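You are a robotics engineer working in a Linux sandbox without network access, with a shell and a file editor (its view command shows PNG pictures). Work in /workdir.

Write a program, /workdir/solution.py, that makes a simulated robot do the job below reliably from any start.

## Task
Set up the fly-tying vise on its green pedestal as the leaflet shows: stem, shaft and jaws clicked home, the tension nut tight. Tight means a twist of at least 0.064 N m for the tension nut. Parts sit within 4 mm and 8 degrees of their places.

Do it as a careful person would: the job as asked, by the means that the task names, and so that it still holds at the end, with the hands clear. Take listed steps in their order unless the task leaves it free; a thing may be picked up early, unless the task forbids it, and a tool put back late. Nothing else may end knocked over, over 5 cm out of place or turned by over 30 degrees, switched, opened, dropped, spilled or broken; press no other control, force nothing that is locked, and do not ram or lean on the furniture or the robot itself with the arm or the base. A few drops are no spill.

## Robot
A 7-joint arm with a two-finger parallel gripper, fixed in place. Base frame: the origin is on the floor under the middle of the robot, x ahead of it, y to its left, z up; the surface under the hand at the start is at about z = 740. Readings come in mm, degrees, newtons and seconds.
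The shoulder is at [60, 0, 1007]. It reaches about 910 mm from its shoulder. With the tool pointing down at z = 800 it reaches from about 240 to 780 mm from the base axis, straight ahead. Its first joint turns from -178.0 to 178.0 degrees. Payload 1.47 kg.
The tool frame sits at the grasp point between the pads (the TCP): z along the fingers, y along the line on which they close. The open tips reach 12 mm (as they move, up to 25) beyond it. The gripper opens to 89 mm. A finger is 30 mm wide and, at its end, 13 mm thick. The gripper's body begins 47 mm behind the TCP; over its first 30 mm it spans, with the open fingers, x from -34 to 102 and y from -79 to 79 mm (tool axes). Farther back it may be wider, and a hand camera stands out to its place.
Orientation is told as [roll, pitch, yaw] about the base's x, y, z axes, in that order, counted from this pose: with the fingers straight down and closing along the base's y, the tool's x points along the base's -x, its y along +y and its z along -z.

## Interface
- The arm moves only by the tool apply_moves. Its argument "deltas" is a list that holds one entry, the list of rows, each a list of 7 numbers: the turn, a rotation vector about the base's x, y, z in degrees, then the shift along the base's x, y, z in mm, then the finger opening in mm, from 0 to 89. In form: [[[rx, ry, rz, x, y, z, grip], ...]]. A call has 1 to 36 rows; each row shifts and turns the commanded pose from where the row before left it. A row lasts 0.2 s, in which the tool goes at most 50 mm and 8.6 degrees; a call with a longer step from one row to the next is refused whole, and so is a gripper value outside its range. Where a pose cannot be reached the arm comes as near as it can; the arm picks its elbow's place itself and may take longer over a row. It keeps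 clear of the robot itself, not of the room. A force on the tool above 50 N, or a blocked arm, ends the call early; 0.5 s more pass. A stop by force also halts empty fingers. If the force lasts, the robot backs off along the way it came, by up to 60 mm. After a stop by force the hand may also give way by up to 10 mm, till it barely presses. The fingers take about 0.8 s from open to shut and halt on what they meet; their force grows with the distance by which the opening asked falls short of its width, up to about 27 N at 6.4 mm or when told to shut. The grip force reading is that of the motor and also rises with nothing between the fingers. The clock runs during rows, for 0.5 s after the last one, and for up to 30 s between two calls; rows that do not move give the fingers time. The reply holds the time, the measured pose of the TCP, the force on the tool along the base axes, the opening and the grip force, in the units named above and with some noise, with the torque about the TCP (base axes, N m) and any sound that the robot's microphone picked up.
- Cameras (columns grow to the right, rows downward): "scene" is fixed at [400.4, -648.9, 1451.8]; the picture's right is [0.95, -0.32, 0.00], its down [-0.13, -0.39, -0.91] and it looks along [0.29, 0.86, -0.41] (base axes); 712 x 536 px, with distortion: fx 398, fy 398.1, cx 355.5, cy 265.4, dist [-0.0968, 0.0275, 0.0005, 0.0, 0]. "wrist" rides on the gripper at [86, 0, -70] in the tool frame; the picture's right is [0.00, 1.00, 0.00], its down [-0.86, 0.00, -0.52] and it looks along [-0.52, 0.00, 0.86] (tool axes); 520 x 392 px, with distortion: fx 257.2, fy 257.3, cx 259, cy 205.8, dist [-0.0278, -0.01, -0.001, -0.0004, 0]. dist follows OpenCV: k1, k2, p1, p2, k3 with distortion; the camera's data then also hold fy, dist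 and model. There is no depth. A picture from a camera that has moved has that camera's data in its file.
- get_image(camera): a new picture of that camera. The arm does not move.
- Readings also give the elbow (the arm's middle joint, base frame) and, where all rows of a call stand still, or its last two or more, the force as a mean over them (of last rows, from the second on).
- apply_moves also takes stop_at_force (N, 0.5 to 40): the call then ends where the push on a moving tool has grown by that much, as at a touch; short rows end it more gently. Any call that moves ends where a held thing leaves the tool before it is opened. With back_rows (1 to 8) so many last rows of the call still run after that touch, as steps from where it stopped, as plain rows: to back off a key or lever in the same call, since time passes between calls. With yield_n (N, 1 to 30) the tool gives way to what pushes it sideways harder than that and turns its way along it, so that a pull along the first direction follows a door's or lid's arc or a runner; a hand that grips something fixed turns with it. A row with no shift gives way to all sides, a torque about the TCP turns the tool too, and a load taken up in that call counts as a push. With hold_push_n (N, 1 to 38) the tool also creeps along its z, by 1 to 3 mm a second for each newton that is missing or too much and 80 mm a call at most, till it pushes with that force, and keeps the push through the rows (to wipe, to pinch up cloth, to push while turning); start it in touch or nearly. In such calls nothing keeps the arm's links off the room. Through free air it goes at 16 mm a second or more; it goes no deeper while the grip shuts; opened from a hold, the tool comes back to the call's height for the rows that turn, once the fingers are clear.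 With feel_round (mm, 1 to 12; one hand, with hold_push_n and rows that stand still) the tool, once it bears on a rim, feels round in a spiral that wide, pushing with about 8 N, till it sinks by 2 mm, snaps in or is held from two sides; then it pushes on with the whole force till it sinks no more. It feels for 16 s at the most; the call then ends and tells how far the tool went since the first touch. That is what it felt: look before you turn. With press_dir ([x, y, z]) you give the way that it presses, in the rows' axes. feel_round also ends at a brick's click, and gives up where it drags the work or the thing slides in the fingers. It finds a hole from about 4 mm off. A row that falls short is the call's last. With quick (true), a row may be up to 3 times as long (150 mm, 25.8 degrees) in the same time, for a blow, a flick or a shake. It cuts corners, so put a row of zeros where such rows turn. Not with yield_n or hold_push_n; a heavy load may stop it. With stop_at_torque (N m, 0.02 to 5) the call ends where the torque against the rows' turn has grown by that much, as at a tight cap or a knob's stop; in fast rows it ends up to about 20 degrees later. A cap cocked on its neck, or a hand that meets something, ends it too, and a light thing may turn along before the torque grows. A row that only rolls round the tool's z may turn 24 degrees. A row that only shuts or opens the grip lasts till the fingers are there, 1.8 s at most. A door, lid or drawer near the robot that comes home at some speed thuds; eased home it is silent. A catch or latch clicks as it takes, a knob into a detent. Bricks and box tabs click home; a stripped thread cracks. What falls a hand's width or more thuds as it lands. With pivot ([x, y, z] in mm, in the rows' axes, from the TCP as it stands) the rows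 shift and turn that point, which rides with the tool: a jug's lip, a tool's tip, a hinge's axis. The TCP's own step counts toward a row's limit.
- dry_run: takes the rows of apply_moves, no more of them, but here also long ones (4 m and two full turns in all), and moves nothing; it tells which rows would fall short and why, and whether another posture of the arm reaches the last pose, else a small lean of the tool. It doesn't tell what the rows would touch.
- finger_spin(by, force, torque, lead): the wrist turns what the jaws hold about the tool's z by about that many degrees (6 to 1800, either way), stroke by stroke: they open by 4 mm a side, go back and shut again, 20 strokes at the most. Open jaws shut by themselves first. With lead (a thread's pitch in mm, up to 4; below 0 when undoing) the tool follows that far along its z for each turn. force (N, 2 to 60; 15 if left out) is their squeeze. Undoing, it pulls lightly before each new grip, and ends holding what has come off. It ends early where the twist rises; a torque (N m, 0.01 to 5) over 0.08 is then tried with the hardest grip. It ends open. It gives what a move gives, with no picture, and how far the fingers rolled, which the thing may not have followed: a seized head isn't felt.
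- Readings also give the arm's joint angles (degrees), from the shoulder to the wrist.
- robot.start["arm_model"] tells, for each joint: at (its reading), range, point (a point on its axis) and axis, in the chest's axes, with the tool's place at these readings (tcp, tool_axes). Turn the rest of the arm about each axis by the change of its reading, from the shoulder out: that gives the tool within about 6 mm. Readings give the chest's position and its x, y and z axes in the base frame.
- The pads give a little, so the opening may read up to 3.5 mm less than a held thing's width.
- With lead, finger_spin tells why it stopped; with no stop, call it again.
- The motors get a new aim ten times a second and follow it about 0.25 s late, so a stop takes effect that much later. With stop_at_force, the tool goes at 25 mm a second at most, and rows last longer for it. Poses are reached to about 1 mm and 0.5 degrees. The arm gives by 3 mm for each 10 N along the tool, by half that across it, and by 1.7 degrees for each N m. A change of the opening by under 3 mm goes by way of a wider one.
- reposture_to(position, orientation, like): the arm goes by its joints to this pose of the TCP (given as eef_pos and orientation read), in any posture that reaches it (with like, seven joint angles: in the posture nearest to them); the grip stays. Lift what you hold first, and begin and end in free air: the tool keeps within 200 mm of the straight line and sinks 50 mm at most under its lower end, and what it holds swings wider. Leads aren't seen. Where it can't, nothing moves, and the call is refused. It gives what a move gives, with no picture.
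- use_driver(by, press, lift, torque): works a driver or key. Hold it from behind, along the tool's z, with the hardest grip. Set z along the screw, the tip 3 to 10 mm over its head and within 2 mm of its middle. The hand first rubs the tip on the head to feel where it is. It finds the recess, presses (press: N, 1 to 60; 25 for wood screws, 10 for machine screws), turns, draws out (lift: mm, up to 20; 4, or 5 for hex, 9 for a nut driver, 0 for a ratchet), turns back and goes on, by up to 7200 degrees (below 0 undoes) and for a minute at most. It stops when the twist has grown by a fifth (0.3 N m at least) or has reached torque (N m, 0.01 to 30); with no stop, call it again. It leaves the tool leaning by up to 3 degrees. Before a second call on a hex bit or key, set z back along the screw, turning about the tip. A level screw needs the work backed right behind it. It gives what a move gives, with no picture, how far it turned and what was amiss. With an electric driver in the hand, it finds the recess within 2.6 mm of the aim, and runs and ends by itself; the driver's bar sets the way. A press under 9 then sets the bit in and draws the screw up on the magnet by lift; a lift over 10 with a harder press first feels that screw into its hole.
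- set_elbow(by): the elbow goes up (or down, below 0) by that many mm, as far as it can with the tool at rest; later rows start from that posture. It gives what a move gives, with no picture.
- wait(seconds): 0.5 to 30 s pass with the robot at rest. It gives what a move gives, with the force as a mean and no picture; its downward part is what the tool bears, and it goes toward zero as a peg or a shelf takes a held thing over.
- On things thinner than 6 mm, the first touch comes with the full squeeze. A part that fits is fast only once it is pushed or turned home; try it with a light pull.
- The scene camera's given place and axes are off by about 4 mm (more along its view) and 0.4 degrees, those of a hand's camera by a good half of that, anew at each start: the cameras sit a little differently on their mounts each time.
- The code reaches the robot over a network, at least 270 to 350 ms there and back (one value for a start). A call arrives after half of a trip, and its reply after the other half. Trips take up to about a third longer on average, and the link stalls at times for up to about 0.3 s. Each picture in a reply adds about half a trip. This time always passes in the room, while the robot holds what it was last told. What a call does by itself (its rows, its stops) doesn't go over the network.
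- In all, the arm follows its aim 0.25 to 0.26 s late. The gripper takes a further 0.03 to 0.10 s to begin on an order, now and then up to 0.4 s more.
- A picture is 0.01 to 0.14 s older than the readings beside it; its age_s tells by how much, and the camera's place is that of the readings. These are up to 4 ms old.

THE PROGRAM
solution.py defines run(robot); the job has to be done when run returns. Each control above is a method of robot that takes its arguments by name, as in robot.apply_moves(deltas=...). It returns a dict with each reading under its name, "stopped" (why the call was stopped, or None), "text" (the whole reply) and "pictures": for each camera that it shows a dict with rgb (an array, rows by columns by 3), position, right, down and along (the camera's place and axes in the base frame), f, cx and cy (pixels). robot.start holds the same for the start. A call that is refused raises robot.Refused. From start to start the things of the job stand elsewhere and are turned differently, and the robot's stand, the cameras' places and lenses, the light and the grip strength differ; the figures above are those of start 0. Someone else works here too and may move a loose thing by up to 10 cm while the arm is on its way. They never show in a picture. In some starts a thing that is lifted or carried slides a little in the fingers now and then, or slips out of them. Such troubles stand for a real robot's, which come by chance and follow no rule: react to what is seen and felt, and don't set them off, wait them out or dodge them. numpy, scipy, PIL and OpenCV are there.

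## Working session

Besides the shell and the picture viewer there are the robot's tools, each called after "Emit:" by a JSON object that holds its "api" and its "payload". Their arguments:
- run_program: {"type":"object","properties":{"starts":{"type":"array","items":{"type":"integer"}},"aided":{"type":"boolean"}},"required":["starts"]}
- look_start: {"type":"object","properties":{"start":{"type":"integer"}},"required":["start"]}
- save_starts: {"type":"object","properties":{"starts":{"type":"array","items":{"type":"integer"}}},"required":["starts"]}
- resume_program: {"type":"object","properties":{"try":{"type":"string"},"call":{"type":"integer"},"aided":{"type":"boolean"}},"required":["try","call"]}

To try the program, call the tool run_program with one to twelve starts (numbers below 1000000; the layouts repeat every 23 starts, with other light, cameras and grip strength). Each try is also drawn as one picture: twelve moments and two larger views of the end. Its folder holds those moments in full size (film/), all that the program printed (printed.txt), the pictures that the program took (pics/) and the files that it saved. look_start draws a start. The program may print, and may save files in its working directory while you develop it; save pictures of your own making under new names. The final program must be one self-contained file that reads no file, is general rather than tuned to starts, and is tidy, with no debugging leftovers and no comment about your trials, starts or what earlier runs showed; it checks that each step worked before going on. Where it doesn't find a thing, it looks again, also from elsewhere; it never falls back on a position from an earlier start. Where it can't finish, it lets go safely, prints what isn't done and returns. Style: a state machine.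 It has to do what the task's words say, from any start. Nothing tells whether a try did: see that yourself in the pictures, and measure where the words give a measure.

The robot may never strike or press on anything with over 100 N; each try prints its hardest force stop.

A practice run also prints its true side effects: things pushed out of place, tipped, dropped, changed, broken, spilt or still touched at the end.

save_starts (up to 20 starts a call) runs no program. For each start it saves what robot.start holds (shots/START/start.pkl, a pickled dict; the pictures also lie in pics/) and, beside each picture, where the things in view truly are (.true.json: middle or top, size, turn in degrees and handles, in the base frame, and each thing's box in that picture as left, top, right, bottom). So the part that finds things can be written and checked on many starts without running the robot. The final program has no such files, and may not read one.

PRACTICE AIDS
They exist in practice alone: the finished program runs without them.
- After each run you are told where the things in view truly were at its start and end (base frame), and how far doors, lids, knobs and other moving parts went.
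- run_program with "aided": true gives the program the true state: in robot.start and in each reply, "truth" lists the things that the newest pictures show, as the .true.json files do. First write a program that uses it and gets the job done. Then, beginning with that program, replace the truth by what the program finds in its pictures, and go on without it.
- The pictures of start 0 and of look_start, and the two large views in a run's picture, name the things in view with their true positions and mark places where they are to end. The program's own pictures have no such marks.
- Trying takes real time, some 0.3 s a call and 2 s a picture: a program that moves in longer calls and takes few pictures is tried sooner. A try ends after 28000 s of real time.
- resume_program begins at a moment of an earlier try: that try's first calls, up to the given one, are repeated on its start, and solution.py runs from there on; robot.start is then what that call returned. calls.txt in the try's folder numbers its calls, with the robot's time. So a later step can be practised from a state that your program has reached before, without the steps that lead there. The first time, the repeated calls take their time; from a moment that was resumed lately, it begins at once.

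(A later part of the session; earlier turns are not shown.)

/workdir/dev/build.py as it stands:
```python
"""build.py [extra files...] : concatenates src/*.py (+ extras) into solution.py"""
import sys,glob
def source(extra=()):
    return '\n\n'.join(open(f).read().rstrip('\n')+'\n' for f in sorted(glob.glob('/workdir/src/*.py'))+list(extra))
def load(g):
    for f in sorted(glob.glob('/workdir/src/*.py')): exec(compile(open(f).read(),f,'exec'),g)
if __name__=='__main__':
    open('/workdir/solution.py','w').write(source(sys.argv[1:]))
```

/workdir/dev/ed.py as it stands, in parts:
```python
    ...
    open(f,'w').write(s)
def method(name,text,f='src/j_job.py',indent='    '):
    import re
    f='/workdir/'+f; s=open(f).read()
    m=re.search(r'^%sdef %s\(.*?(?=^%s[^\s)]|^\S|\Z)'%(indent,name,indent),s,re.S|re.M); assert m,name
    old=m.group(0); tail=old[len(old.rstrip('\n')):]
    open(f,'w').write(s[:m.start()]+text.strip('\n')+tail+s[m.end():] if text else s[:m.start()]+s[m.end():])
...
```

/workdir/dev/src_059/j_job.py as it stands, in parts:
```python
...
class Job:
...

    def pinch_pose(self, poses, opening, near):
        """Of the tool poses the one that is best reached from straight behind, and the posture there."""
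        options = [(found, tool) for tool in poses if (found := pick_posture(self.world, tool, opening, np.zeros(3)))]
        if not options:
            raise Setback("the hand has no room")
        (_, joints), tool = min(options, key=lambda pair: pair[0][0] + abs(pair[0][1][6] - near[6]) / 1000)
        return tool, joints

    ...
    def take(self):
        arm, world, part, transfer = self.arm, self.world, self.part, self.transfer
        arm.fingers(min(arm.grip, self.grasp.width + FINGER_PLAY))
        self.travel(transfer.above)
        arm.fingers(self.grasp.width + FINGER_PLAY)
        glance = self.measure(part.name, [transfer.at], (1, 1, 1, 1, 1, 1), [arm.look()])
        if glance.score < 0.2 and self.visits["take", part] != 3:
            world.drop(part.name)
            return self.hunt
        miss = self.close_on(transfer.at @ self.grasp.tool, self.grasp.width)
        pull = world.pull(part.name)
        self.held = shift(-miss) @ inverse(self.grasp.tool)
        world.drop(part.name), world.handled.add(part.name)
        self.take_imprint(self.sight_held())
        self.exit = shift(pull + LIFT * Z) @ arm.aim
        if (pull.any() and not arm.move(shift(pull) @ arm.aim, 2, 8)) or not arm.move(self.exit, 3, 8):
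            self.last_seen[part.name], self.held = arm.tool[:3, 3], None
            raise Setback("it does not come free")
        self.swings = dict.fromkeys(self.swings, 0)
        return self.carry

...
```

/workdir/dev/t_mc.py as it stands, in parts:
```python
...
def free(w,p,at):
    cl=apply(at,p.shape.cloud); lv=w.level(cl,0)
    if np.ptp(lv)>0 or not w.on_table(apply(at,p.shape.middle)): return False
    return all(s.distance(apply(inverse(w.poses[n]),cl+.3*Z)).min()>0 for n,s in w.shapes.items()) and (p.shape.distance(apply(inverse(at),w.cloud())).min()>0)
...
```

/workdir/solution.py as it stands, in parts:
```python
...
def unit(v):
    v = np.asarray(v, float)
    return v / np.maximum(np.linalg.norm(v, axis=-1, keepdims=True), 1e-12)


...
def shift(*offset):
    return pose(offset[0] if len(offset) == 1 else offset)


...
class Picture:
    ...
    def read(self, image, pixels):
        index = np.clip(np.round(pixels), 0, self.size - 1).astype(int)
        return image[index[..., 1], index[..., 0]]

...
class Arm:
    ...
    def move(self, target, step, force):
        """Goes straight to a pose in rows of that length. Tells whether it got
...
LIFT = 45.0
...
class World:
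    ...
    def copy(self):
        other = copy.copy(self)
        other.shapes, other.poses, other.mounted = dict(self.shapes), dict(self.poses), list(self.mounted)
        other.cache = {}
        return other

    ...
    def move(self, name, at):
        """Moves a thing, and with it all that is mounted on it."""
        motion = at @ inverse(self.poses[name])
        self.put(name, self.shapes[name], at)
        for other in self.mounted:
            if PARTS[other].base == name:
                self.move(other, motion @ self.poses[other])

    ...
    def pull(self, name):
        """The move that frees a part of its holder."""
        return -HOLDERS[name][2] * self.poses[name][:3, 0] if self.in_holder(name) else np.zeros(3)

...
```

View /tmp/sheet.png

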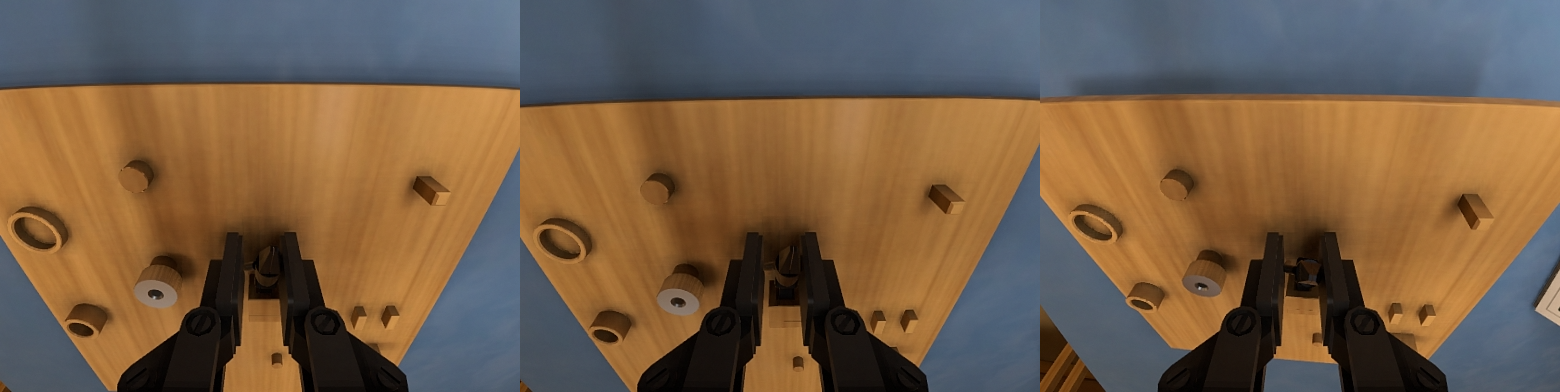

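```bash
cd /workdir; python - <<'E'
p='src/j_job.py'; s=open(p).read()
old='''        self.exit = shift(pull + LIFT * Z) @ arm.aim
        if (pull.any() and not arm.move(shift(pull) @ arm.aim, 2, 8)) or not arm.move(self.exit, 3, 8):
'''
new='''        self.exit = shift(LIFT * Z) @ arm.aim
        if not (self.draw_out(pull) if pull.any() else arm.move(self.exit, 3, 8)):
'''
assert old in s; s=s.replace(old,new)
old='''    def pinch_pose(self, poses, opening, near):'''
new='''    def draw_out(self, pull):
        """Draws the held part out of its holder and lifts it. Tells whether it came free.
        Where it binds, the board slides along; that is felt by its weight, and the hand pulls again."""
        arm = self.arm
        for _ in range(3):
            drawn = shift(pull) @ arm.aim
            self.exit = shift(LIFT * Z) @ drawn
            if not arm.move(drawn, 2, 8):
                break
            if arm.move(self.exit, 2, 3):
                return True
            arm.move(drawn, 2, 8)
        return False

    def pinch_pose(self, poses, opening, near):'''
assert s.count(old)==1; s=s.replace(old,new)
open(p,'w').write(s)
E
cd dev; python build.py; cd ..; cp solution.py dev/sol_062.py; diff dev/sol_059.py solution.py; cat >> solution.py <<'E'


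def run(robot):
    class R:
        def __getattr__(self, k):
            f = getattr(robot, k)
            if k != "apply_moves": return f
            def g(**kw):
                r = f(**kw); print([r.get(k) for k in ("eef_pos", "contact_force", "opening", "stopped")]); return r
            return g
    r = R(); r.start = robot.wait(seconds=0.5)
    job = Job(r); arm = job.arm; arm.grip = 0
    arm.aim = shift(0.5 * Z) @ arm.aim if False else arm.aim
    d = unit(np.cross(arm.tool[:3, 1], Z)); d = d if d @ arm.tool[:3, 0] > 0 else -d
    print("free", job.draw_out(19 * d))
    print(robot.wait(seconds=1)["contact_force"])
E
```

```text
2313a2314,2327
>     def draw_out(self, pull):
>         """Draws the held part out of its holder and lifts it. Tells whether it came free.
>         Where it binds, the board slides along; that is felt by its weight, and the hand pulls again."""
>         arm = self.arm
>         for _ in range(3):
>             drawn = shift(pull) @ arm.aim
>             self.exit = shift(LIFT * Z) @ drawn
>             if not arm.move(drawn, 2, 8):
>                 break
>             if arm.move(self.exit, 2, 3):
>                 return True
>             arm.move(drawn, 2, 8)
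>         return False
> 
2535,2536c2549,2550
<         self.exit = shift(pull + LIFT * Z) @ arm.aim
<         if (pull.any() and not arm.move(shift(pull) @ arm.aim, 2, 8)) or not arm.move(self.exit, 3, 8):
---
>         self.exit = shift(LIFT * Z) @ arm.aim
>         if not (self.draw_out(pull) if pull.any() else arm.move(self.exit, 3, 8)):
```

Emit:
{"api": "resume_program", "payload": {"try": "059_start311", "call": 1150}}

```text
start 311: the program ran to its end; ended at 2149 s after 7 calls; force stops 0; side effects: vise jaws is still touched; picture: runs/062_start311/film.png
truly, at the start (base frame, mm): vise pedestal middle [423.0, 247.0, 759.0], turned 103.0 degrees; thread spool middle [475.0, 484.0, 754.0], turned 125.0 degrees; thread spool middle [143.0, 620.0, 754.0], turned 36.0 degrees; stacker cup middle [684.0, -20.0, 764.0], turned 112.0 degrees; stacker funnel middle [573.0, 314.0, 758.0], turned 51.0 degrees; stop collar middle [511.0, 419.0, 745.0], turned -161.0 degrees; bobbin cradle middle [236.0, 431.0, 792.0], turned -48.0 degrees; spacer sleeve middle [481.0, 532.0, 748.0], turned -165.0 degrees; sight plate arm middle [278.0, 512.0, 759.0], turned 132.0 degrees; sight plate middle [309.0, 559.0, 779.0], turned -48.0 degrees; vise head middle [682.0, 227.0, 769.0], turned -131.0 degrees; friction washer middle [370.0, 110.0, 742.0], turned 111.0 degrees; crank handle middle [760.0, 43.0, 754.0], turned -176.0 degrees; vise stem middle [252.0, 608.0, 824.0], turned -48.0 degrees; rotary shaft middle [779.0, 142.0, 770.0], turned -131.0 degrees; tension nut middle [638.0, 99.0, 761.0], turned -41.0 degrees
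truly, at the end (base frame, mm): vise pedestal middle [409.0, 236.0, 759.0], turned 115.0 degrees; thread spool middle [448.0, 230.0, 770.0], turned 120.0 degrees; thread spool middle [432.0, 267.0, 770.0], turned 13.0 degrees; stacker cup middle [464.0, 193.0, 772.0], turned 147.0 degrees; stop collar middle [371.0, 274.0, 821.0], turned -178.0 degrees; bobbin cradle middle [402.0, 211.0, 869.0], turned 116.0 degrees; spacer sleeve middle [371.0, 274.0, 849.0], turned -172.0 degrees; sight plate arm middle [376.0, 216.0, 864.0], turned 115.0 degrees; sight plate middle [374.0, 162.0, 890.0], turned -64.0 degrees; vise head middle [372.0, 273.0, 912.0], turned 25.0 degrees; friction washer middle [588.0, 614.0, 749.0], turned 58.0 degrees; crank handle middle [413.0, 227.0, 762.0], turned -149.0 degrees; vise stem middle [371.0, 274.0, 832.0], turned -65.0 degrees; rotary shaft middle [381.0, 252.0, 904.0], turned 25.0 degrees; tension nut middle [633.0, 103.0, 761.0], turned -40.0 degrees; vise jaw middle [635.0, 169.0, 814.0], turned -133.0 degrees
[[648.1, 158.8, 780.9], [0.2, 0.4, -1.3], 17.9, None]
[[648.2, 159.1, 780.9], [-0.8, -0.5, 0.9], 17.9, "stopped in row 3: the force on the tool changed by as much as was asked; the commanded pose now lies on the row's line, as far along as the tool got"]
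[[648.1, 159.1, 780.9], [-0.2, -1.1, -0.9], 17.9, None]
[[633.0, 170.4, 781.8], [0.3, -0.5, 1.8], 17.9, None]
[[632.9, 170.2, 827.3], [0.2, 0.1, -0.5], 17.9, None]
free True
[-0.7, -0.1, -0.2]
```

```bash
cd /workdir; cp dev/sol_062.py solution.py
```

```text
(no output)
```

Emit:
{"api": "run_program", "payload": {"starts": [400,401,402,403,404,405,406,407,408,409]}}

```text
start 400: the program ran to its end; ended at 2490 s after 1224 calls; force stops 0; side effects: none; picture: runs/063_start400/film.png
truly, at the start (base frame, mm): vise pedestal middle [296.0, 375.0, 759.0], turned 153.0 degrees; thread spool middle [202.0, 803.0, 754.0], turned -12.0 degrees; thread spool middle [84.0, 634.0, 762.0], turned -56.0 degrees; stacker cup middle [580.0, 109.0, 764.0], turned 73.0 degrees; stacker funnel middle [659.0, 219.0, 766.0], turned 55.0 degrees; stop collar middle [346.0, 761.0, 745.0], turned -27.0 degrees; bobbin cradle middle [-4.0, 582.0, 789.0], turned -92.0 degrees; spacer sleeve middle [95.0, 546.0, 756.0], turned 160.0 degrees; sight plate arm middle [342.0, 557.0, 751.0], turned -53.0 degrees; sight plate middle [212.0, 679.0, 779.0], turned -45.0 degrees; vise head middle [639.0, 326.0, 769.0], turned -141.0 degrees; friction washer middle [455.0, 288.0, 742.0], turned -120.0 degrees; crank handle middle [763.0, 149.0, 750.0], turned -17.0 degrees; vise stem middle [152.0, 725.0, 824.0], turned -45.0 degrees; rotary shaft middle [719.0, 225.0, 770.0], turned -141.0 degrees; tension nut middle [573.0, 208.0, 761.0], turned -51.0 degrees
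truly, at the end (base frame, mm): vise pedestal middle [296.0, 375.0, 759.0], turned 153.0 degrees; thread spool middle [331.0, 395.0, 770.0], turned -30.0 degrees; thread spool middle [296.0, 413.0, 770.0], turned -95.0 degrees; stacker cup middle [367.0, 374.0, 772.0], turned 119.0 degrees; stacker funnel middle [367.0, 374.0, 782.0], turned 83.0 degrees; stop collar middle [244.0, 382.0, 821.0], turned -119.0 degrees; bobbin cradle middle [306.0, 350.0, 869.0], turned 153.0 degrees; spacer sleeve middle [243.0, 382.0, 849.0], turned 142.0 degrees; sight plate arm middle [282.0, 338.0, 864.0], turned 152.0 degrees; sight plate middle [313.0, 294.0, 890.0], turned -28.0 degrees; vise head middle [245.0, 381.0, 912.0], turned 62.0 degrees; friction washer middle [230.0, 389.0, 920.0], turned -51.0 degrees; crank handle middle [224.0, 392.0, 949.0], turned -118.0 degrees; vise stem middle [243.0, 382.0, 832.0], turned -29.0 degrees; rotary shaft middle [251.0, 378.0, 905.0], turned 62.0 degrees; tension nut middle [215.0, 397.0, 920.0], turned 61.0 degrees
crank: the fingers met something on their way
The vise is set up.

start 401: the program ran to its end; ended at 2154 s after 1132 calls; force stops 0; side effects: none; picture: runs/063_start401/film.png
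truly, at the start (base frame, mm): vise pedestal middle [430.0, -84.0, 759.0], turned 79.0 degrees; thread spool middle [331.0, 391.0, 754.0], turned -94.0 degrees; thread spool middle [483.0, 422.0, 754.0], turned 91.0 degrees; stacker cup middle [307.0, -249.0, 756.0], turned 133.0 degrees; stacker funnel middle [405.0, -412.0, 766.0], turned -83.0 degrees; stop collar middle [302.0, 199.0, 753.0], turned 22.0 degrees; bobbin cradle middle [588.0, -91.0, 784.0], turned 66.0 degrees; spacer sleeve middle [606.0, 122.0, 748.0], turned 173.0 degrees; sight plate arm middle [463.0, 99.0, 756.0], turned 94.0 degrees; sight plate middle [530.0, 230.0, 779.0], turned -90.0 degrees; vise head middle [580.0, -244.0, 769.0], turned -172.0 degrees; friction washer middle [558.0, -343.0, 750.0], turned -32.0 degrees; crank handle middle [294.0, -174.0, 746.0], turned -58.0 degrees; vise stem middle [520.0, 305.0, 824.0], turned -90.0 degrees; rotary shaft middle [598.0, -372.0, 770.0], turned -172.0 degrees; tension nut middle [463.0, -312.0, 761.0], turned -82.0 degrees
truly, at the end (base frame, mm): vise pedestal middle [430.0, -84.0, 759.0], turned 79.0 degrees; thread spool middle [460.0, -112.0, 770.0], turned -147.0 degrees; thread spool middle [467.0, -73.0, 770.0], turned 49.0 degrees; stacker cup middle [450.0, -151.0, 772.0], turned 168.0 degrees; stacker funnel middle [450.0, -151.0, 782.0], turned -41.0 degrees; stop collar middle [422.0, -32.0, 821.0], turned -36.0 degrees; bobbin cradle middle [408.0, -101.0, 869.0], turned 79.0 degrees; spacer sleeve middle [422.0, -32.0, 848.0], turned 166.0 degrees; sight plate arm middle [391.0, -81.0, 864.0], turned 79.0 degrees; sight plate middle [357.0, -123.0, 890.0], turned -101.0 degrees; vise head middle [422.0, -33.0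, 912.0], turned -12.0 degrees; friction washer middle [425.0, -17.0, 920.0], turned -10.0 degrees; crank handle middle [426.0, -10.0, 950.0], turned 168.0 degrees; vise stem middle [422.0, -32.0, 832.0], turned -102.0 degrees; rotary shaft middle [420.0, -40.0, 905.0], turned -12.0 degrees; tension nut middle [429.0, 0.0, 921.0], turned -11.0 degrees
stacker cup: it slipped out of the fingers
The vise is set up.

start 402: the program ran to its end; ended at 2336 s after 1161 calls; force stops 0; side effects: none; picture: runs/063_start402/film.png
truly, at the start (base frame, mm): vise pedestal middle [385.0, 294.0, 759.0], turned -48.0 degrees; thread spool middle [5.0, 597.0, 754.0], turned -147.0 degrees; thread spool middle [252.0, 251.0, 754.0], turned -29.0 degrees; stacker cup middle [215.0, 301.0, 756.0], turned -94.0 degrees; stacker funnel middle [490.0, 370.0, 758.0], turned 173.0 degrees; stop collar middle [528.0, 424.0, 745.0], turned 135.0 degrees; bobbin cradle middle [139.0, 470.0, 792.0], turned -45.0 degrees; spacer sleeve middle [238.0, 355.0, 748.0], turned 24.0 degrees; sight plate arm middle [363.0, 503.0, 751.0], turned -56.0 degrees; sight plate middle [206.0, 601.0, 779.0], turned -45.0 degrees; vise head middle [565.0, 233.0, 769.0], turned -131.0 degrees; friction washer middle [409.0, 10.0, 742.0], turned -38.0 degrees; crank handle middle [353.0, 154.0, 746.0], turned -77.0 degrees; vise stem middle [145.0, 647.0, 824.0], turned -45.0 degrees; rotary shaft middle [663.0, 149.0, 770.0], turned -131.0 degrees; tension nut middle [522.0, 106.0, 761.0], turned -41.0 degrees
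truly, at the end (base frame, mm): vise pedestal middle [385.0, 294.0, 759.0], turned -48.0 degrees; thread spool middle [345.0, 287.0, 770.0], turned 118.0 degrees; thread spool middle [372.0, 258.0, 770.0], turned -39.0 degrees; stacker cup middle [320.0, 319.0, 772.0], turned -95.0 degrees; stacker funnel middle [319.0, 319.0, 782.0], turned -153.0 degrees; stop collar middle [432.0, 269.0, 821.0], turned 117.0 degrees; bobbin cradle middle [385.0, 321.0, 869.0], turned -48.0 degrees; spacer sleeve middle [432.0, 269.0, 849.0], turned -18.0 degrees; sight plate arm middle [411.0, 323.0, 864.0], turned -48.0 degrees; sight plate middle [397.0, 375.0, 890.0], turned -48.0 degrees; vise head middle [432.0, 270.0, 912.0], turned -138.0 degrees; crank handle middle [447.0, 253.0, 949.0], turned 42.0 degrees; vise stem middle [432.0, 269.0, 832.0], turned -48.0 degrees; rotary shaft middle [427.0, 275.0, 905.0], turned -138.0 degrees; tension nut middle [454.0, 245.0, 920.0], turned -95.0 degrees; vise jaw middle [385.0, 316.0, 902.0], turned -138.0 degrees
The vise is set up.

start 403: the program ran to its end; ended at 2421 s after 1293 calls; force stops 0; side effects: none; picture: runs/063_start403/film.png
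truly, at the start (base frame, mm): vise pedestal middle [423.0, 247.0, 759.0], turned 103.0 degrees; thread spool middle [475.0, 484.0, 754.0], turned 125.0 degrees; thread spool middle [143.0, 620.0, 754.0], turned 36.0 degrees; stacker cup middle [684.0, -20.0, 764.0], turned 112.0 degrees; stacker funnel middle [573.0, 314.0, 758.0], turned 51.0 degrees; stop collar middle [511.0, 419.0, 745.0], turned -161.0 degrees; bobbin cradle middle [236.0, 431.0, 792.0], turned -48.0 degrees; spacer sleeve middle [481.0, 532.0, 748.0], turned -165.0 degrees; sight plate arm middle [278.0, 512.0, 759.0], turned 132.0 degrees; sight plate middle [310.0, 559.0, 779.0], turned -48.0 degrees; vise head middle [682.0, 227.0, 769.0], turned -131.0 degrees; friction washer middle [370.0, 110.0, 742.0], turned 111.0 degrees; crank handle middle [760.0, 43.0, 754.0], turned -176.0 degrees; vise stem middle [252.0, 608.0, 824.0], turned -48.0 degrees; rotary shaft middle [779.0, 142.0, 770.0], turned -131.0 degrees; tension nut middle [638.0, 99.0, 761.0], turned -41.0 degrees
truly, at the end (base frame, mm): vise pedestal middle [408.0, 235.0, 759.0], turned 115.0 degrees; thread spool middle [448.0, 230.0, 770.0], turned 119.0 degrees; thread spool middle [430.0, 266.0, 770.0], turned -6.0 degrees; stacker cup middle [464.0, 192.0, 772.0], turned 151.0 degrees; stacker funnel middle [464.0, 193.0, 782.0], turned 58.0 degrees; bobbin cradle middle [401.0, 210.0, 869.0], turned 115.0 degrees; sight plate arm middle [375.0, 215.0, 864.0], turned 115.0 degrees; sight plate middle [373.0, 160.0, 890.0], turned -65.0 degrees; vise head middle [371.0, 272.0, 912.0], turned 26.0 degrees; friction washer middle [364.0, 287.0, 920.0], turned -155.0 degrees; crank handle middle [361.0, 293.0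, 949.0], turned -154.0 degrees; vise stem middle [370.0, 273.0, 832.0], turned -65.0 degrees; rotary shaft middle [374.0, 266.0, 905.0], turned 26.0 degrees; tension nut middle [356.0, 303.0, 920.0], turned 26.0 degrees; vise jaw middle [402.0, 214.0, 902.0], turned 26.0 degrees; stem parts board middle [246.0, 474.0, 754.0], turned -47.0 degrees
The vise is set up.

start 404: the program ran to its end; ended at 2793 s after 1414 calls; force stops 0; side effects: none; picture: runs/063_start404/film.png
truly, at the start (base frame, mm): vise pedestal middle [473.0, 247.0, 759.0], turned -60.0 degrees; thread spool middle [538.0, 530.0, 754.0], turned -3.0 degrees; thread spool middle [488.0, 617.0, 754.0], turned 65.0 degrees; stacker cup middle [654.0, 218.0, 756.0], turned -79.0 degrees; stacker funnel middle [561.0, 140.0, 758.0], turned -112.0 degrees; stop collar middle [320.0, 296.0, 753.0], turned -58.0 degrees; bobbin cradle middle [132.0, 535.0, 784.0], turned -87.0 degrees; spacer sleeve middle [207.0, 284.0, 747.0], turned 136.0 degrees; sight plate arm middle [607.0, 388.0, 751.0], turned -54.0 degrees; sight plate middle [340.0, 507.0, 779.0], turned -44.0 degrees; vise head middle [753.0, 162.0, 769.0], turned -144.0 degrees; friction washer middle [458.0, 101.0, 742.0], turned -72.0 degrees; crank handle middle [622.0, -53.0, 750.0], turned -80.0 degrees; vise stem middle [280.0, 552.0, 824.0], turned -44.0 degrees; rotary shaft middle [829.0, 57.0, 770.0], turned -144.0 degrees; tension nut middle [681.0, 47.0, 761.0], turned -54.0 degrees
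truly, at the end (base frame, mm): vise pedestal middle [473.0, 247.0, 759.0], turned -60.0 degrees; thread spool middle [433.0, 250.0, 770.0], turned -9.0 degrees; thread spool middle [453.0, 215.0, 770.0], turned 126.0 degrees; stacker cup middle [414.0, 285.0, 772.0], turned -59.0 degrees; stacker funnel middle [415.0, 285.0, 782.0], turned -91.0 degrees; stop collar middle [514.0, 213.0, 821.0], turned -80.0 degrees; bobbin cradle middle [479.0, 274.0, 869.0], turned -60.0 degrees; spacer sleeve middle [514.0, 213.0, 849.0], turned -75.0 degrees; sight plate arm middle [505.0, 271.0, 864.0], turned -61.0 degrees; sight plate middle [502.0, 325.0, 890.0], turned -60.0 degrees; vise head middle [513.0, 214.0, 912.0], turned -153.0 degrees; crank handle middle [524.0, 193.0, 949.0], turned 27.0 degrees; vise stem middle [514.0, 213.0, 832.0], turned -61.0 degrees; rotary shaft middle [510.0, 220.0, 905.0], turned -153.0 degrees; tension nut middle [529.0, 184.0, 920.0], turned -111.0 degrees; vise jaw middle [480.0, 271.0, 902.0], turned -153.0 degrees
stacker cup: it slipped out of the fingers
jaws: it slipped out of the fingers
jaws: it slipped out of the fingers
jaws: the arm took another posture
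The vise is set up.

start 405: the program ran to its end; ended at 3930 s after 1938 calls; force stops 0; side effects: vise shaft on the floor; picture: runs/063_start405/film.png
truly, at the start (base frame, mm): vise pedestal middle [461.0, 275.0, 759.0], turned 35.0 degrees; thread spool middle [96.0, 614.0, 754.0], turned -120.0 degrees; thread spool middle [382.0, 379.0, 754.0], turned 15.0 degrees; stacker cup middle [515.0, 168.0, 756.0], turned 80.0 degrees; stacker funnel middle [572.0, -56.0, 758.0], turned -77.0 degrees; stop collar middle [312.0, 314.0, 745.0], turned -8.0 degrees; bobbin cradle middle [540.0, 485.0, 784.0], turned -56.0 degrees; spacer sleeve middle [37.0, 584.0, 748.0], turned 139.0 degrees; sight plate arm middle [201.0, 545.0, 759.0], turned -65.0 degrees; sight plate middle [310.0, 591.0, 779.0], turned -43.0 degrees; vise head middle [777.0, 214.0, 769.0], turned -147.0 degrees; friction washer middle [818.0, -26.0, 742.0], turned 44.0 degrees; crank handle middle [606.0, 108.0, 753.0], turned 82.0 degrees; vise stem middle [249.0, 635.0, 824.0], turned -43.0 degrees; rotary shaft middle [849.0, 106.0, 770.0], turned -147.0 degrees; tension nut middle [701.0, 103.0, 761.0], turned -57.0 degrees
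truly, at the end (base frame, mm): vise pedestal middle [439.0, 268.0, 759.0], turned 123.0 degrees; thread spool middle [479.0, 268.0, 770.0], turned -94.0 degrees; thread spool middle [457.0, 301.0, 770.0], turned 91.0 degrees; stacker cup middle [500.0, 233.0, 772.0], turned -172.0 degrees; stacker funnel middle [500.0, 233.0, 782.0], turned 56.0 degrees; stop collar middle [397.0, 300.0, 821.0], turned -46.0 degrees; bobbin cradle middle [433.0, 240.0, 869.0], turned 122.0 degrees; spacer sleeve middle [396.0, 300.0, 849.0], turned 89.0 degrees; sight plate arm middle [409.0, 243.0, 864.0], turned 123.0 degrees; sight plate middle [412.0, 189.0, 891.0], turned -57.0 degrees; vise head middle [397.0, 299.0, 912.0], turned 32.0 degrees; friction washer middle [527.0, 58.0, 742.0], turned 78.0 degrees; crank handle middle [605.0, 108.0, 753.0], turned 83.0 degrees; vise stem middle [396.0, 300.0, 832.0], turned -56.0 degrees; rotary shaft middle [122.0, -236.0, 6.0], turned 115.0 degrees; tension nut middle [700.0, 103.0, 761.0], turned -56.0 degrees
washer: it slipped out of the fingers
shaft: it slipped out of the fingers
shaft: the hand has no room for it
Not done: shaft, washer, crank, tension nut, jaws.

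start 406: the program ran to its end; ended at 2391 s after 1227 calls; force stops 0; side effects: none; picture: runs/063_start406/film.png
truly, at the start (base frame, mm): vise pedestal middle [457.0, 344.0, 759.0], turned -48.0 degrees; thread spool middle [550.0, 461.0, 754.0], turned 73.0 degrees; thread spool middle [154.0, 434.0, 754.0], turned -101.0 degrees; stacker cup middle [482.0, 179.0, 756.0], turned 110.0 degrees; stacker funnel middle [351.0, 197.0, 758.0], turned 70.0 degrees; stop collar middle [371.0, 446.0, 745.0], turned -31.0 degrees; bobbin cradle middle [378.0, 260.0, 784.0], turned 152.0 degrees; spacer sleeve middle [230.0, 351.0, 748.0], turned -134.0 degrees; sight plate arm middle [176.0, 750.0, 751.0], turned 163.0 degrees; sight plate middle [318.0, 643.0, 779.0], turned -45.0 degrees; vise head middle [726.0, 232.0, 769.0], turned -152.0 degrees; friction washer middle [570.0, 519.0, 742.0], turned -75.0 degrees; crank handle middle [746.0, -28.0, 746.0], turned -34.0 degrees; vise stem middle [258.0, 689.0, 824.0], turned -45.0 degrees; rotary shaft middle [787.0, 118.0, 770.0], turned -152.0 degrees; tension nut middle [640.0, 128.0, 761.0], turned -62.0 degrees
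truly, at the end (base frame, mm): vise pedestal middle [464.0, 359.0, 759.0], turned -59.0 degrees; thread spool middle [424.0, 361.0, 770.0], turned 54.0 degrees; thread spool middle [444.0, 327.0, 770.0], turned -149.0 degrees; stacker cup middle [405.0, 397.0, 772.0], turned 105.0 degrees; stacker funnel middle [405.0, 397.0, 782.0], turned 88.0 degrees; bobbin cradle middle [469.0, 386.0, 869.0], turned -60.0 degrees; sight plate arm middle [495.0, 383.0, 864.0], turned -59.0 degrees; sight plate middle [491.0, 437.0, 890.0], turned -59.0 degrees; vise head middle [504.0, 327.0, 912.0], turned -149.0 degrees; crank handle middle [515.0, 307.0, 950.0], turned 31.0 degrees; vise stem middle [505.0, 326.0, 832.0], turned -59.0 degrees; rotary shaft middle [501.0, 333.0, 905.0], turned -149.0 degrees; tension nut middle [522.0, 298.0, 921.0], turned -146.0 degrees; vise jaw middle [468.0, 381.0, 901.0], turned -149.0 degrees; stem parts board middle [258.0, 555.0, 754.0], turned -45.0 degrees
The vise is set up.

start 407: the program ran to its end; ended at 3494 s after 1733 calls; force stops 0; side effects: none; picture: runs/063_start407/film.png
truly, at the start (base frame, mm): vise pedestal middle [467.0, 185.0, 759.0], turned -56.0 degrees; thread spool middle [542.0, 379.0, 754.0], turned 68.0 degrees; thread spool middle [220.0, 565.0, 762.0], turned 142.0 degrees; stacker cup middle [777.0, 251.0, 756.0], turned -169.0 degrees; stacker funnel middle [576.0, 98.0, 758.0], turned -129.0 degrees; stop collar middle [302.0, 480.0, 753.0], turned -8.0 degrees; bobbin cradle middle [621.0, 329.0, 784.0], turned -156.0 degrees; spacer sleeve middle [277.0, 258.0, 748.0], turned 148.0 degrees; sight plate arm middle [502.0, 458.0, 751.0], turned -118.0 degrees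; sight plate middle [312.0, 546.0, 779.0], turned -48.0 degrees; vise head middle [752.0, 149.0, 769.0], turned -140.0 degrees; friction washer middle [904.0, -27.0, 742.0], turned 148.0 degrees; crank handle middle [694.0, -110.0, 750.0], turned 75.0 degrees; vise stem middle [254.0, 595.0, 824.0], turned -48.0 degrees; rotary shaft middle [836.0, 50.0, 770.0], turned -140.0 degrees; tension nut middle [690.0, 29.0, 761.0], turned -50.0 degrees
truly, at the end (base frame, mm): vise pedestal middle [467.0, 185.0, 759.0], turned -56.0 degrees; thread spool middle [427.0, 184.0, 770.0], turned 38.0 degrees; thread spool middle [449.0, 152.0, 770.0], turned 48.0 degrees; stacker cup middle [405.0, 219.0, 772.0], turned 121.0 degrees; stacker funnel middle [406.0, 219.0, 782.0], turned -114.0 degrees; stop collar middle [510.0, 154.0, 821.0], turned -44.0 degrees; bobbin cradle middle [470.0, 212.0, 869.0], turned -56.0 degrees; spacer sleeve middle [510.0, 154.0, 848.0], turned 125.0 degrees; sight plate arm middle [497.0, 211.0, 864.0], turned -56.0 degrees; sight plate middle [491.0, 264.0, 890.0], turned -56.0 degrees; vise head middle [509.0, 155.0, 912.0], turned -146.0 degrees; crank handle middle [523.0, 137.0, 949.0], turned 33.0 degrees; vise stem middle [510.0, 154.0, 832.0], turned -146.0 degrees; rotary shaft middle [504.0, 160.0, 905.0], turned -146.0 degrees; tension nut middle [528.0, 127.0, 920.0], turned -31.0 degrees; vise jaw middle [469.0, 207.0, 902.0], turned -146.0 degrees
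washer: it slipped out of the fingers
washer: it slipped out of the fingers
washer: it slipped out of the fingers
washer: the fingers closed to 0.0 mm instead of 19.6
shaft: it slipped out of the fingers
shaft: it slipped out of the fingers
shaft: the fingers met something on their way
crank: it slipped out of the fingers
jaws: the fingers met something on their way
The vise is set up.

start 408: the program ran to its end; ended at 2731 s after 1386 calls; force stops 0; side effects: none; picture: runs/063_start408/film.png
truly, at the start (base frame, mm): vise pedestal middle [382.0, 451.0, 759.0], turned -105.0 degrees; thread spool middle [276.0, 354.0, 754.0], turned -146.0 degrees; thread spool middle [248.0, 771.0, 754.0], turned -46.0 degrees; stacker cup middle [309.0, 308.0, 756.0], turned -60.0 degrees; stacker funnel middle [291.0, 238.0, 758.0], turned 82.0 degrees; stop collar middle [224.0, 462.0, 750.0], turned 89.0 degrees; bobbin cradle middle [492.0, 350.0, 784.0], turned -145.0 degrees; spacer sleeve middle [222.0, 399.0, 748.0], turned 68.0 degrees; sight plate arm middle [101.0, 634.0, 759.0], turned 148.0 degrees; sight plate middle [205.0, 674.0, 779.0], turned -40.0 degrees; vise head middle [586.0, 289.0, 769.0], turned -137.0 degrees; friction washer middle [647.0, 326.0, 742.0], turned -170.0 degrees; crank handle middle [380.0, 117.0, 746.0], turned 52.0 degrees; vise stem middle [141.0, 714.0, 824.0], turned -40.0 degrees; rotary shaft middle [673.0, 194.0, 770.0], turned -137.0 degrees; tension nut middle [528.0, 167.0, 761.0], turned -47.0 degrees
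truly, at the end (base frame, mm): vise pedestal middle [407.0, 455.0, 759.0], turned -87.0 degrees; thread spool middle [372.0, 475.0, 770.0], turned -127.0 degrees; thread spool middle [374.0, 435.0, 770.0], turned -38.0 degrees; stacker funnel middle [372.0, 515.0, 782.0], turned 120.0 degrees; bobbin cradle middle [425.0, 476.0, 869.0], turned -88.0 degrees; sight plate arm middle [445.0, 462.0, 864.0], turned -87.0 degrees; sight plate middle [467.0, 511.0, 890.0], turned -86.0 degrees; vise head middle [427.0, 407.0, 912.0], turned -177.0 degrees; crank handle middle [428.0, 384.0, 949.0], turned 3.0 degrees; vise stem middle [427.0, 406.0, 832.0], turned -87.0 degrees; tension nut middle [429.0, 373.0, 920.0], turned -175.0 degrees; stem parts board middle [153.0, 581.0, 754.0], turned -40.0 degrees; head parts board middle [581.0, 168.0, 764.0], turned -47.0 degrees
stop collar: it slipped out of the fingers
The vise is set up.

start 409: the program ran to its end; ended at 2444 s after 1298 calls; force stops 0; side effects: none; picture: runs/063_start409/film.png
truly, at the start (base frame, mm): vise pedestal middle [436.0, 422.0, 759.0], turned -138.0 degrees; thread spool middle [247.0, 277.0, 754.0], turned 96.0 degrees; thread spool middle [372.0, 519.0, 754.0], turned 91.0 degrees; stacker cup middle [341.0, 235.0, 756.0], turned -121.0 degrees; stacker funnel middle [395.0, 176.0, 758.0], turned 20.0 degrees; stop collar middle [300.0, 333.0, 745.0], turned -42.0 degrees; bobbin cradle middle [263.0, 761.0, 784.0], turned 158.0 degrees; spacer sleeve middle [380.0, 292.0, 748.0], turned -121.0 degrees; sight plate arm middle [255.0, 526.0, 759.0], turned -52.0 degrees; sight plate middle [241.0, 641.0, 779.0], turned -47.0 degrees; vise head middle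 [672.0, 251.0, 769.0], turned -152.0 degrees; friction washer middle [263.0, 392.0, 742.0], turned -157.0 degrees; crank handle middle [600.0, 297.0, 746.0], turned 166.0 degrees; vise stem middle [182.0, 689.0, 824.0], turned -47.0 degrees; rotary shaft middle [733.0, 137.0, 770.0], turned -152.0 degrees; tension nut middle [586.0, 147.0, 761.0], turned -62.0 degrees
truly, at the end (base frame, mm): vise pedestal middle [483.0, 407.0, 759.0], turned -101.0 degrees; thread spool middle [454.0, 435.0, 770.0], turned 124.0 degrees; thread spool middle [447.0, 396.0, 770.0], turned 109.0 degrees; stacker cup middle [464.0, 475.0, 772.0], turned -61.0 degrees; stacker funnel middle [464.0, 475.0, 782.0], turned 76.0 degrees; stop collar middle [492.0, 355.0, 821.0], turned -73.0 degrees; bobbin cradle middle [504.0, 424.0, 869.0], turned -101.0 degrees; spacer sleeve middle [492.0, 355.0, 849.0], turned -131.0 degrees; sight plate arm middle [522.0, 405.0, 864.0], turned -101.0 degrees; sight plate middle [557.0, 447.0, 890.0], turned -101.0 degrees; vise head middle [492.0, 356.0, 912.0], turned 169.0 degrees; crank handle middle [488.0, 334.0, 950.0], turned -11.0 degrees; vise stem middle [492.0, 355.0, 832.0], turned -101.0 degrees; tension nut middle [485.0, 323.0, 921.0], turned -10.0 degrees; stem parts board middle [178.0, 554.0, 754.0], turned -47.0 degrees; head parts board middle [637.0, 135.0, 764.0], turned -62.0 degrees
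The vise is set up.
```

```bash
cd /workdir; cmp solution.py runs/063_start400/solution.py && echo same; timeout 20 python - <<'E'
import glob,cv2,numpy as np
rows=[]
for s in (400,401,402,403,404,406,407,408,409):
    fs=sorted((int(f.split('/')[-1].split('_')[0]),f) for f in glob.glob(f'runs/063_start{s}/pics/*_wrist.png'))
    ims=[]
    for k in (-20,-17,-14,-11,-8,-5):
        im=cv2.resize(cv2.imread(fs[k][1])[::-1,::-1].copy(),(290,218),interpolation=cv2.INTER_AREA); cv2.putText(im,str(s),(4,18),0,.6,(0,255,255),2); ims.append(im)
    rows.append(np.hstack(ims))
cv2.imwrite('/tmp/sheet.png',np.vstack(rows))
E
```

```text
same
```

View /tmp/sheet.png

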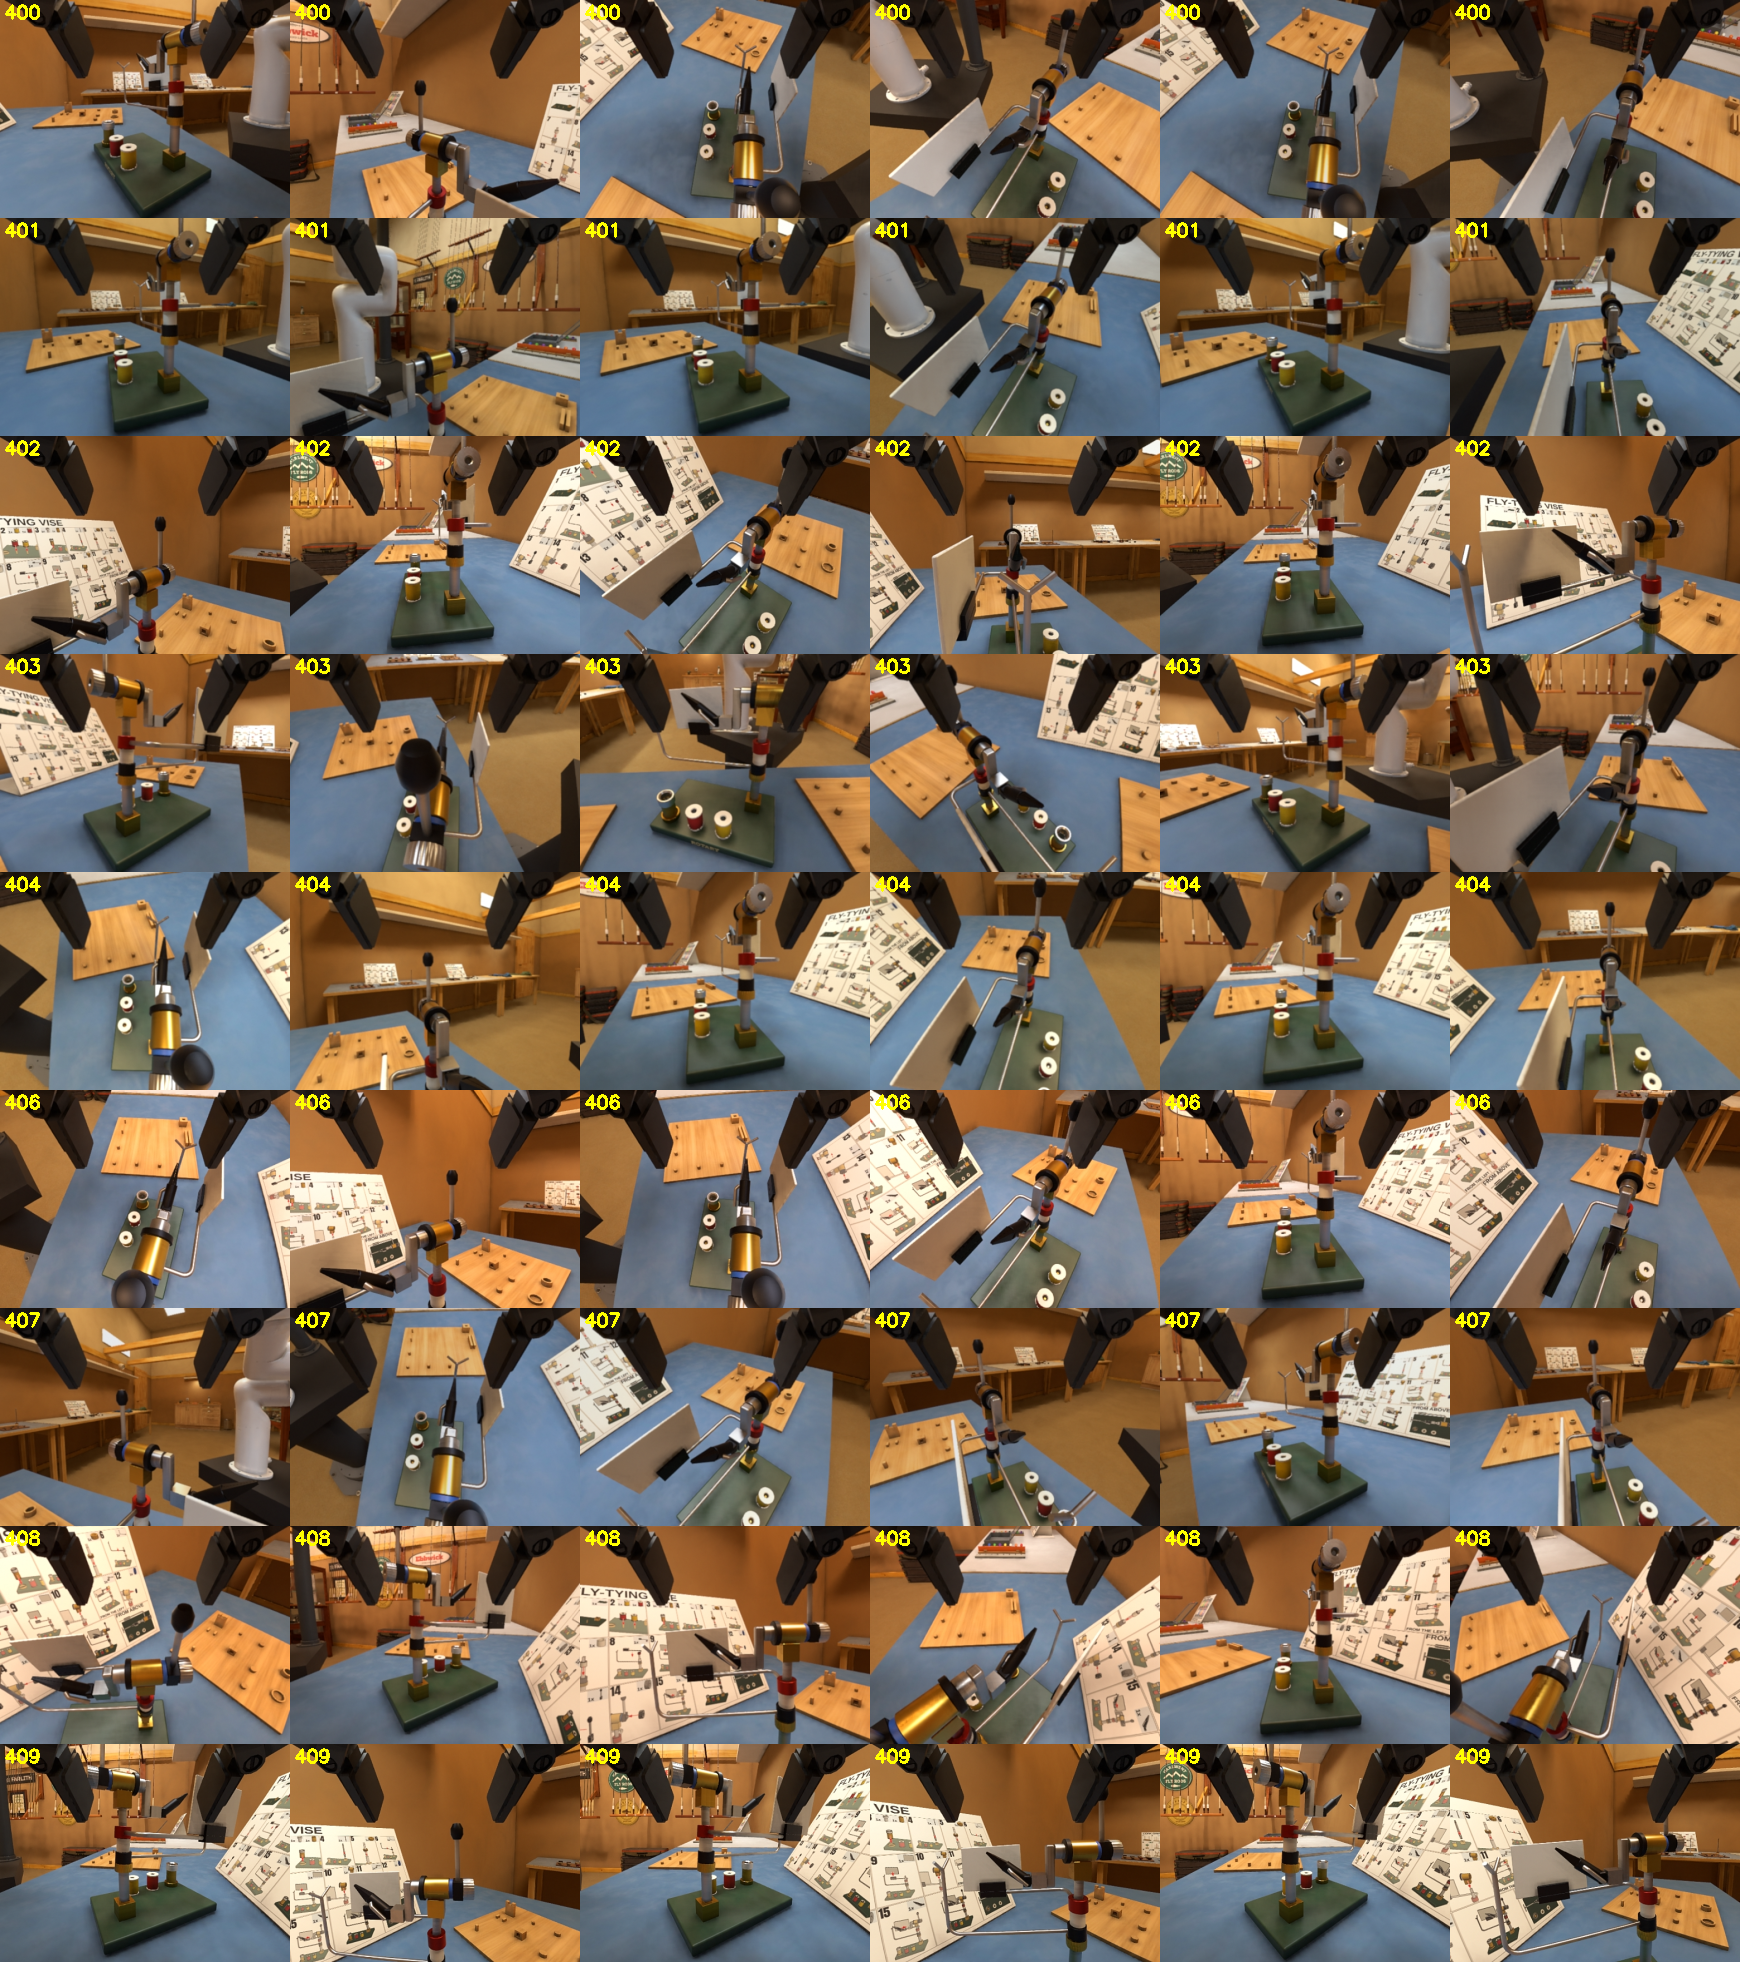

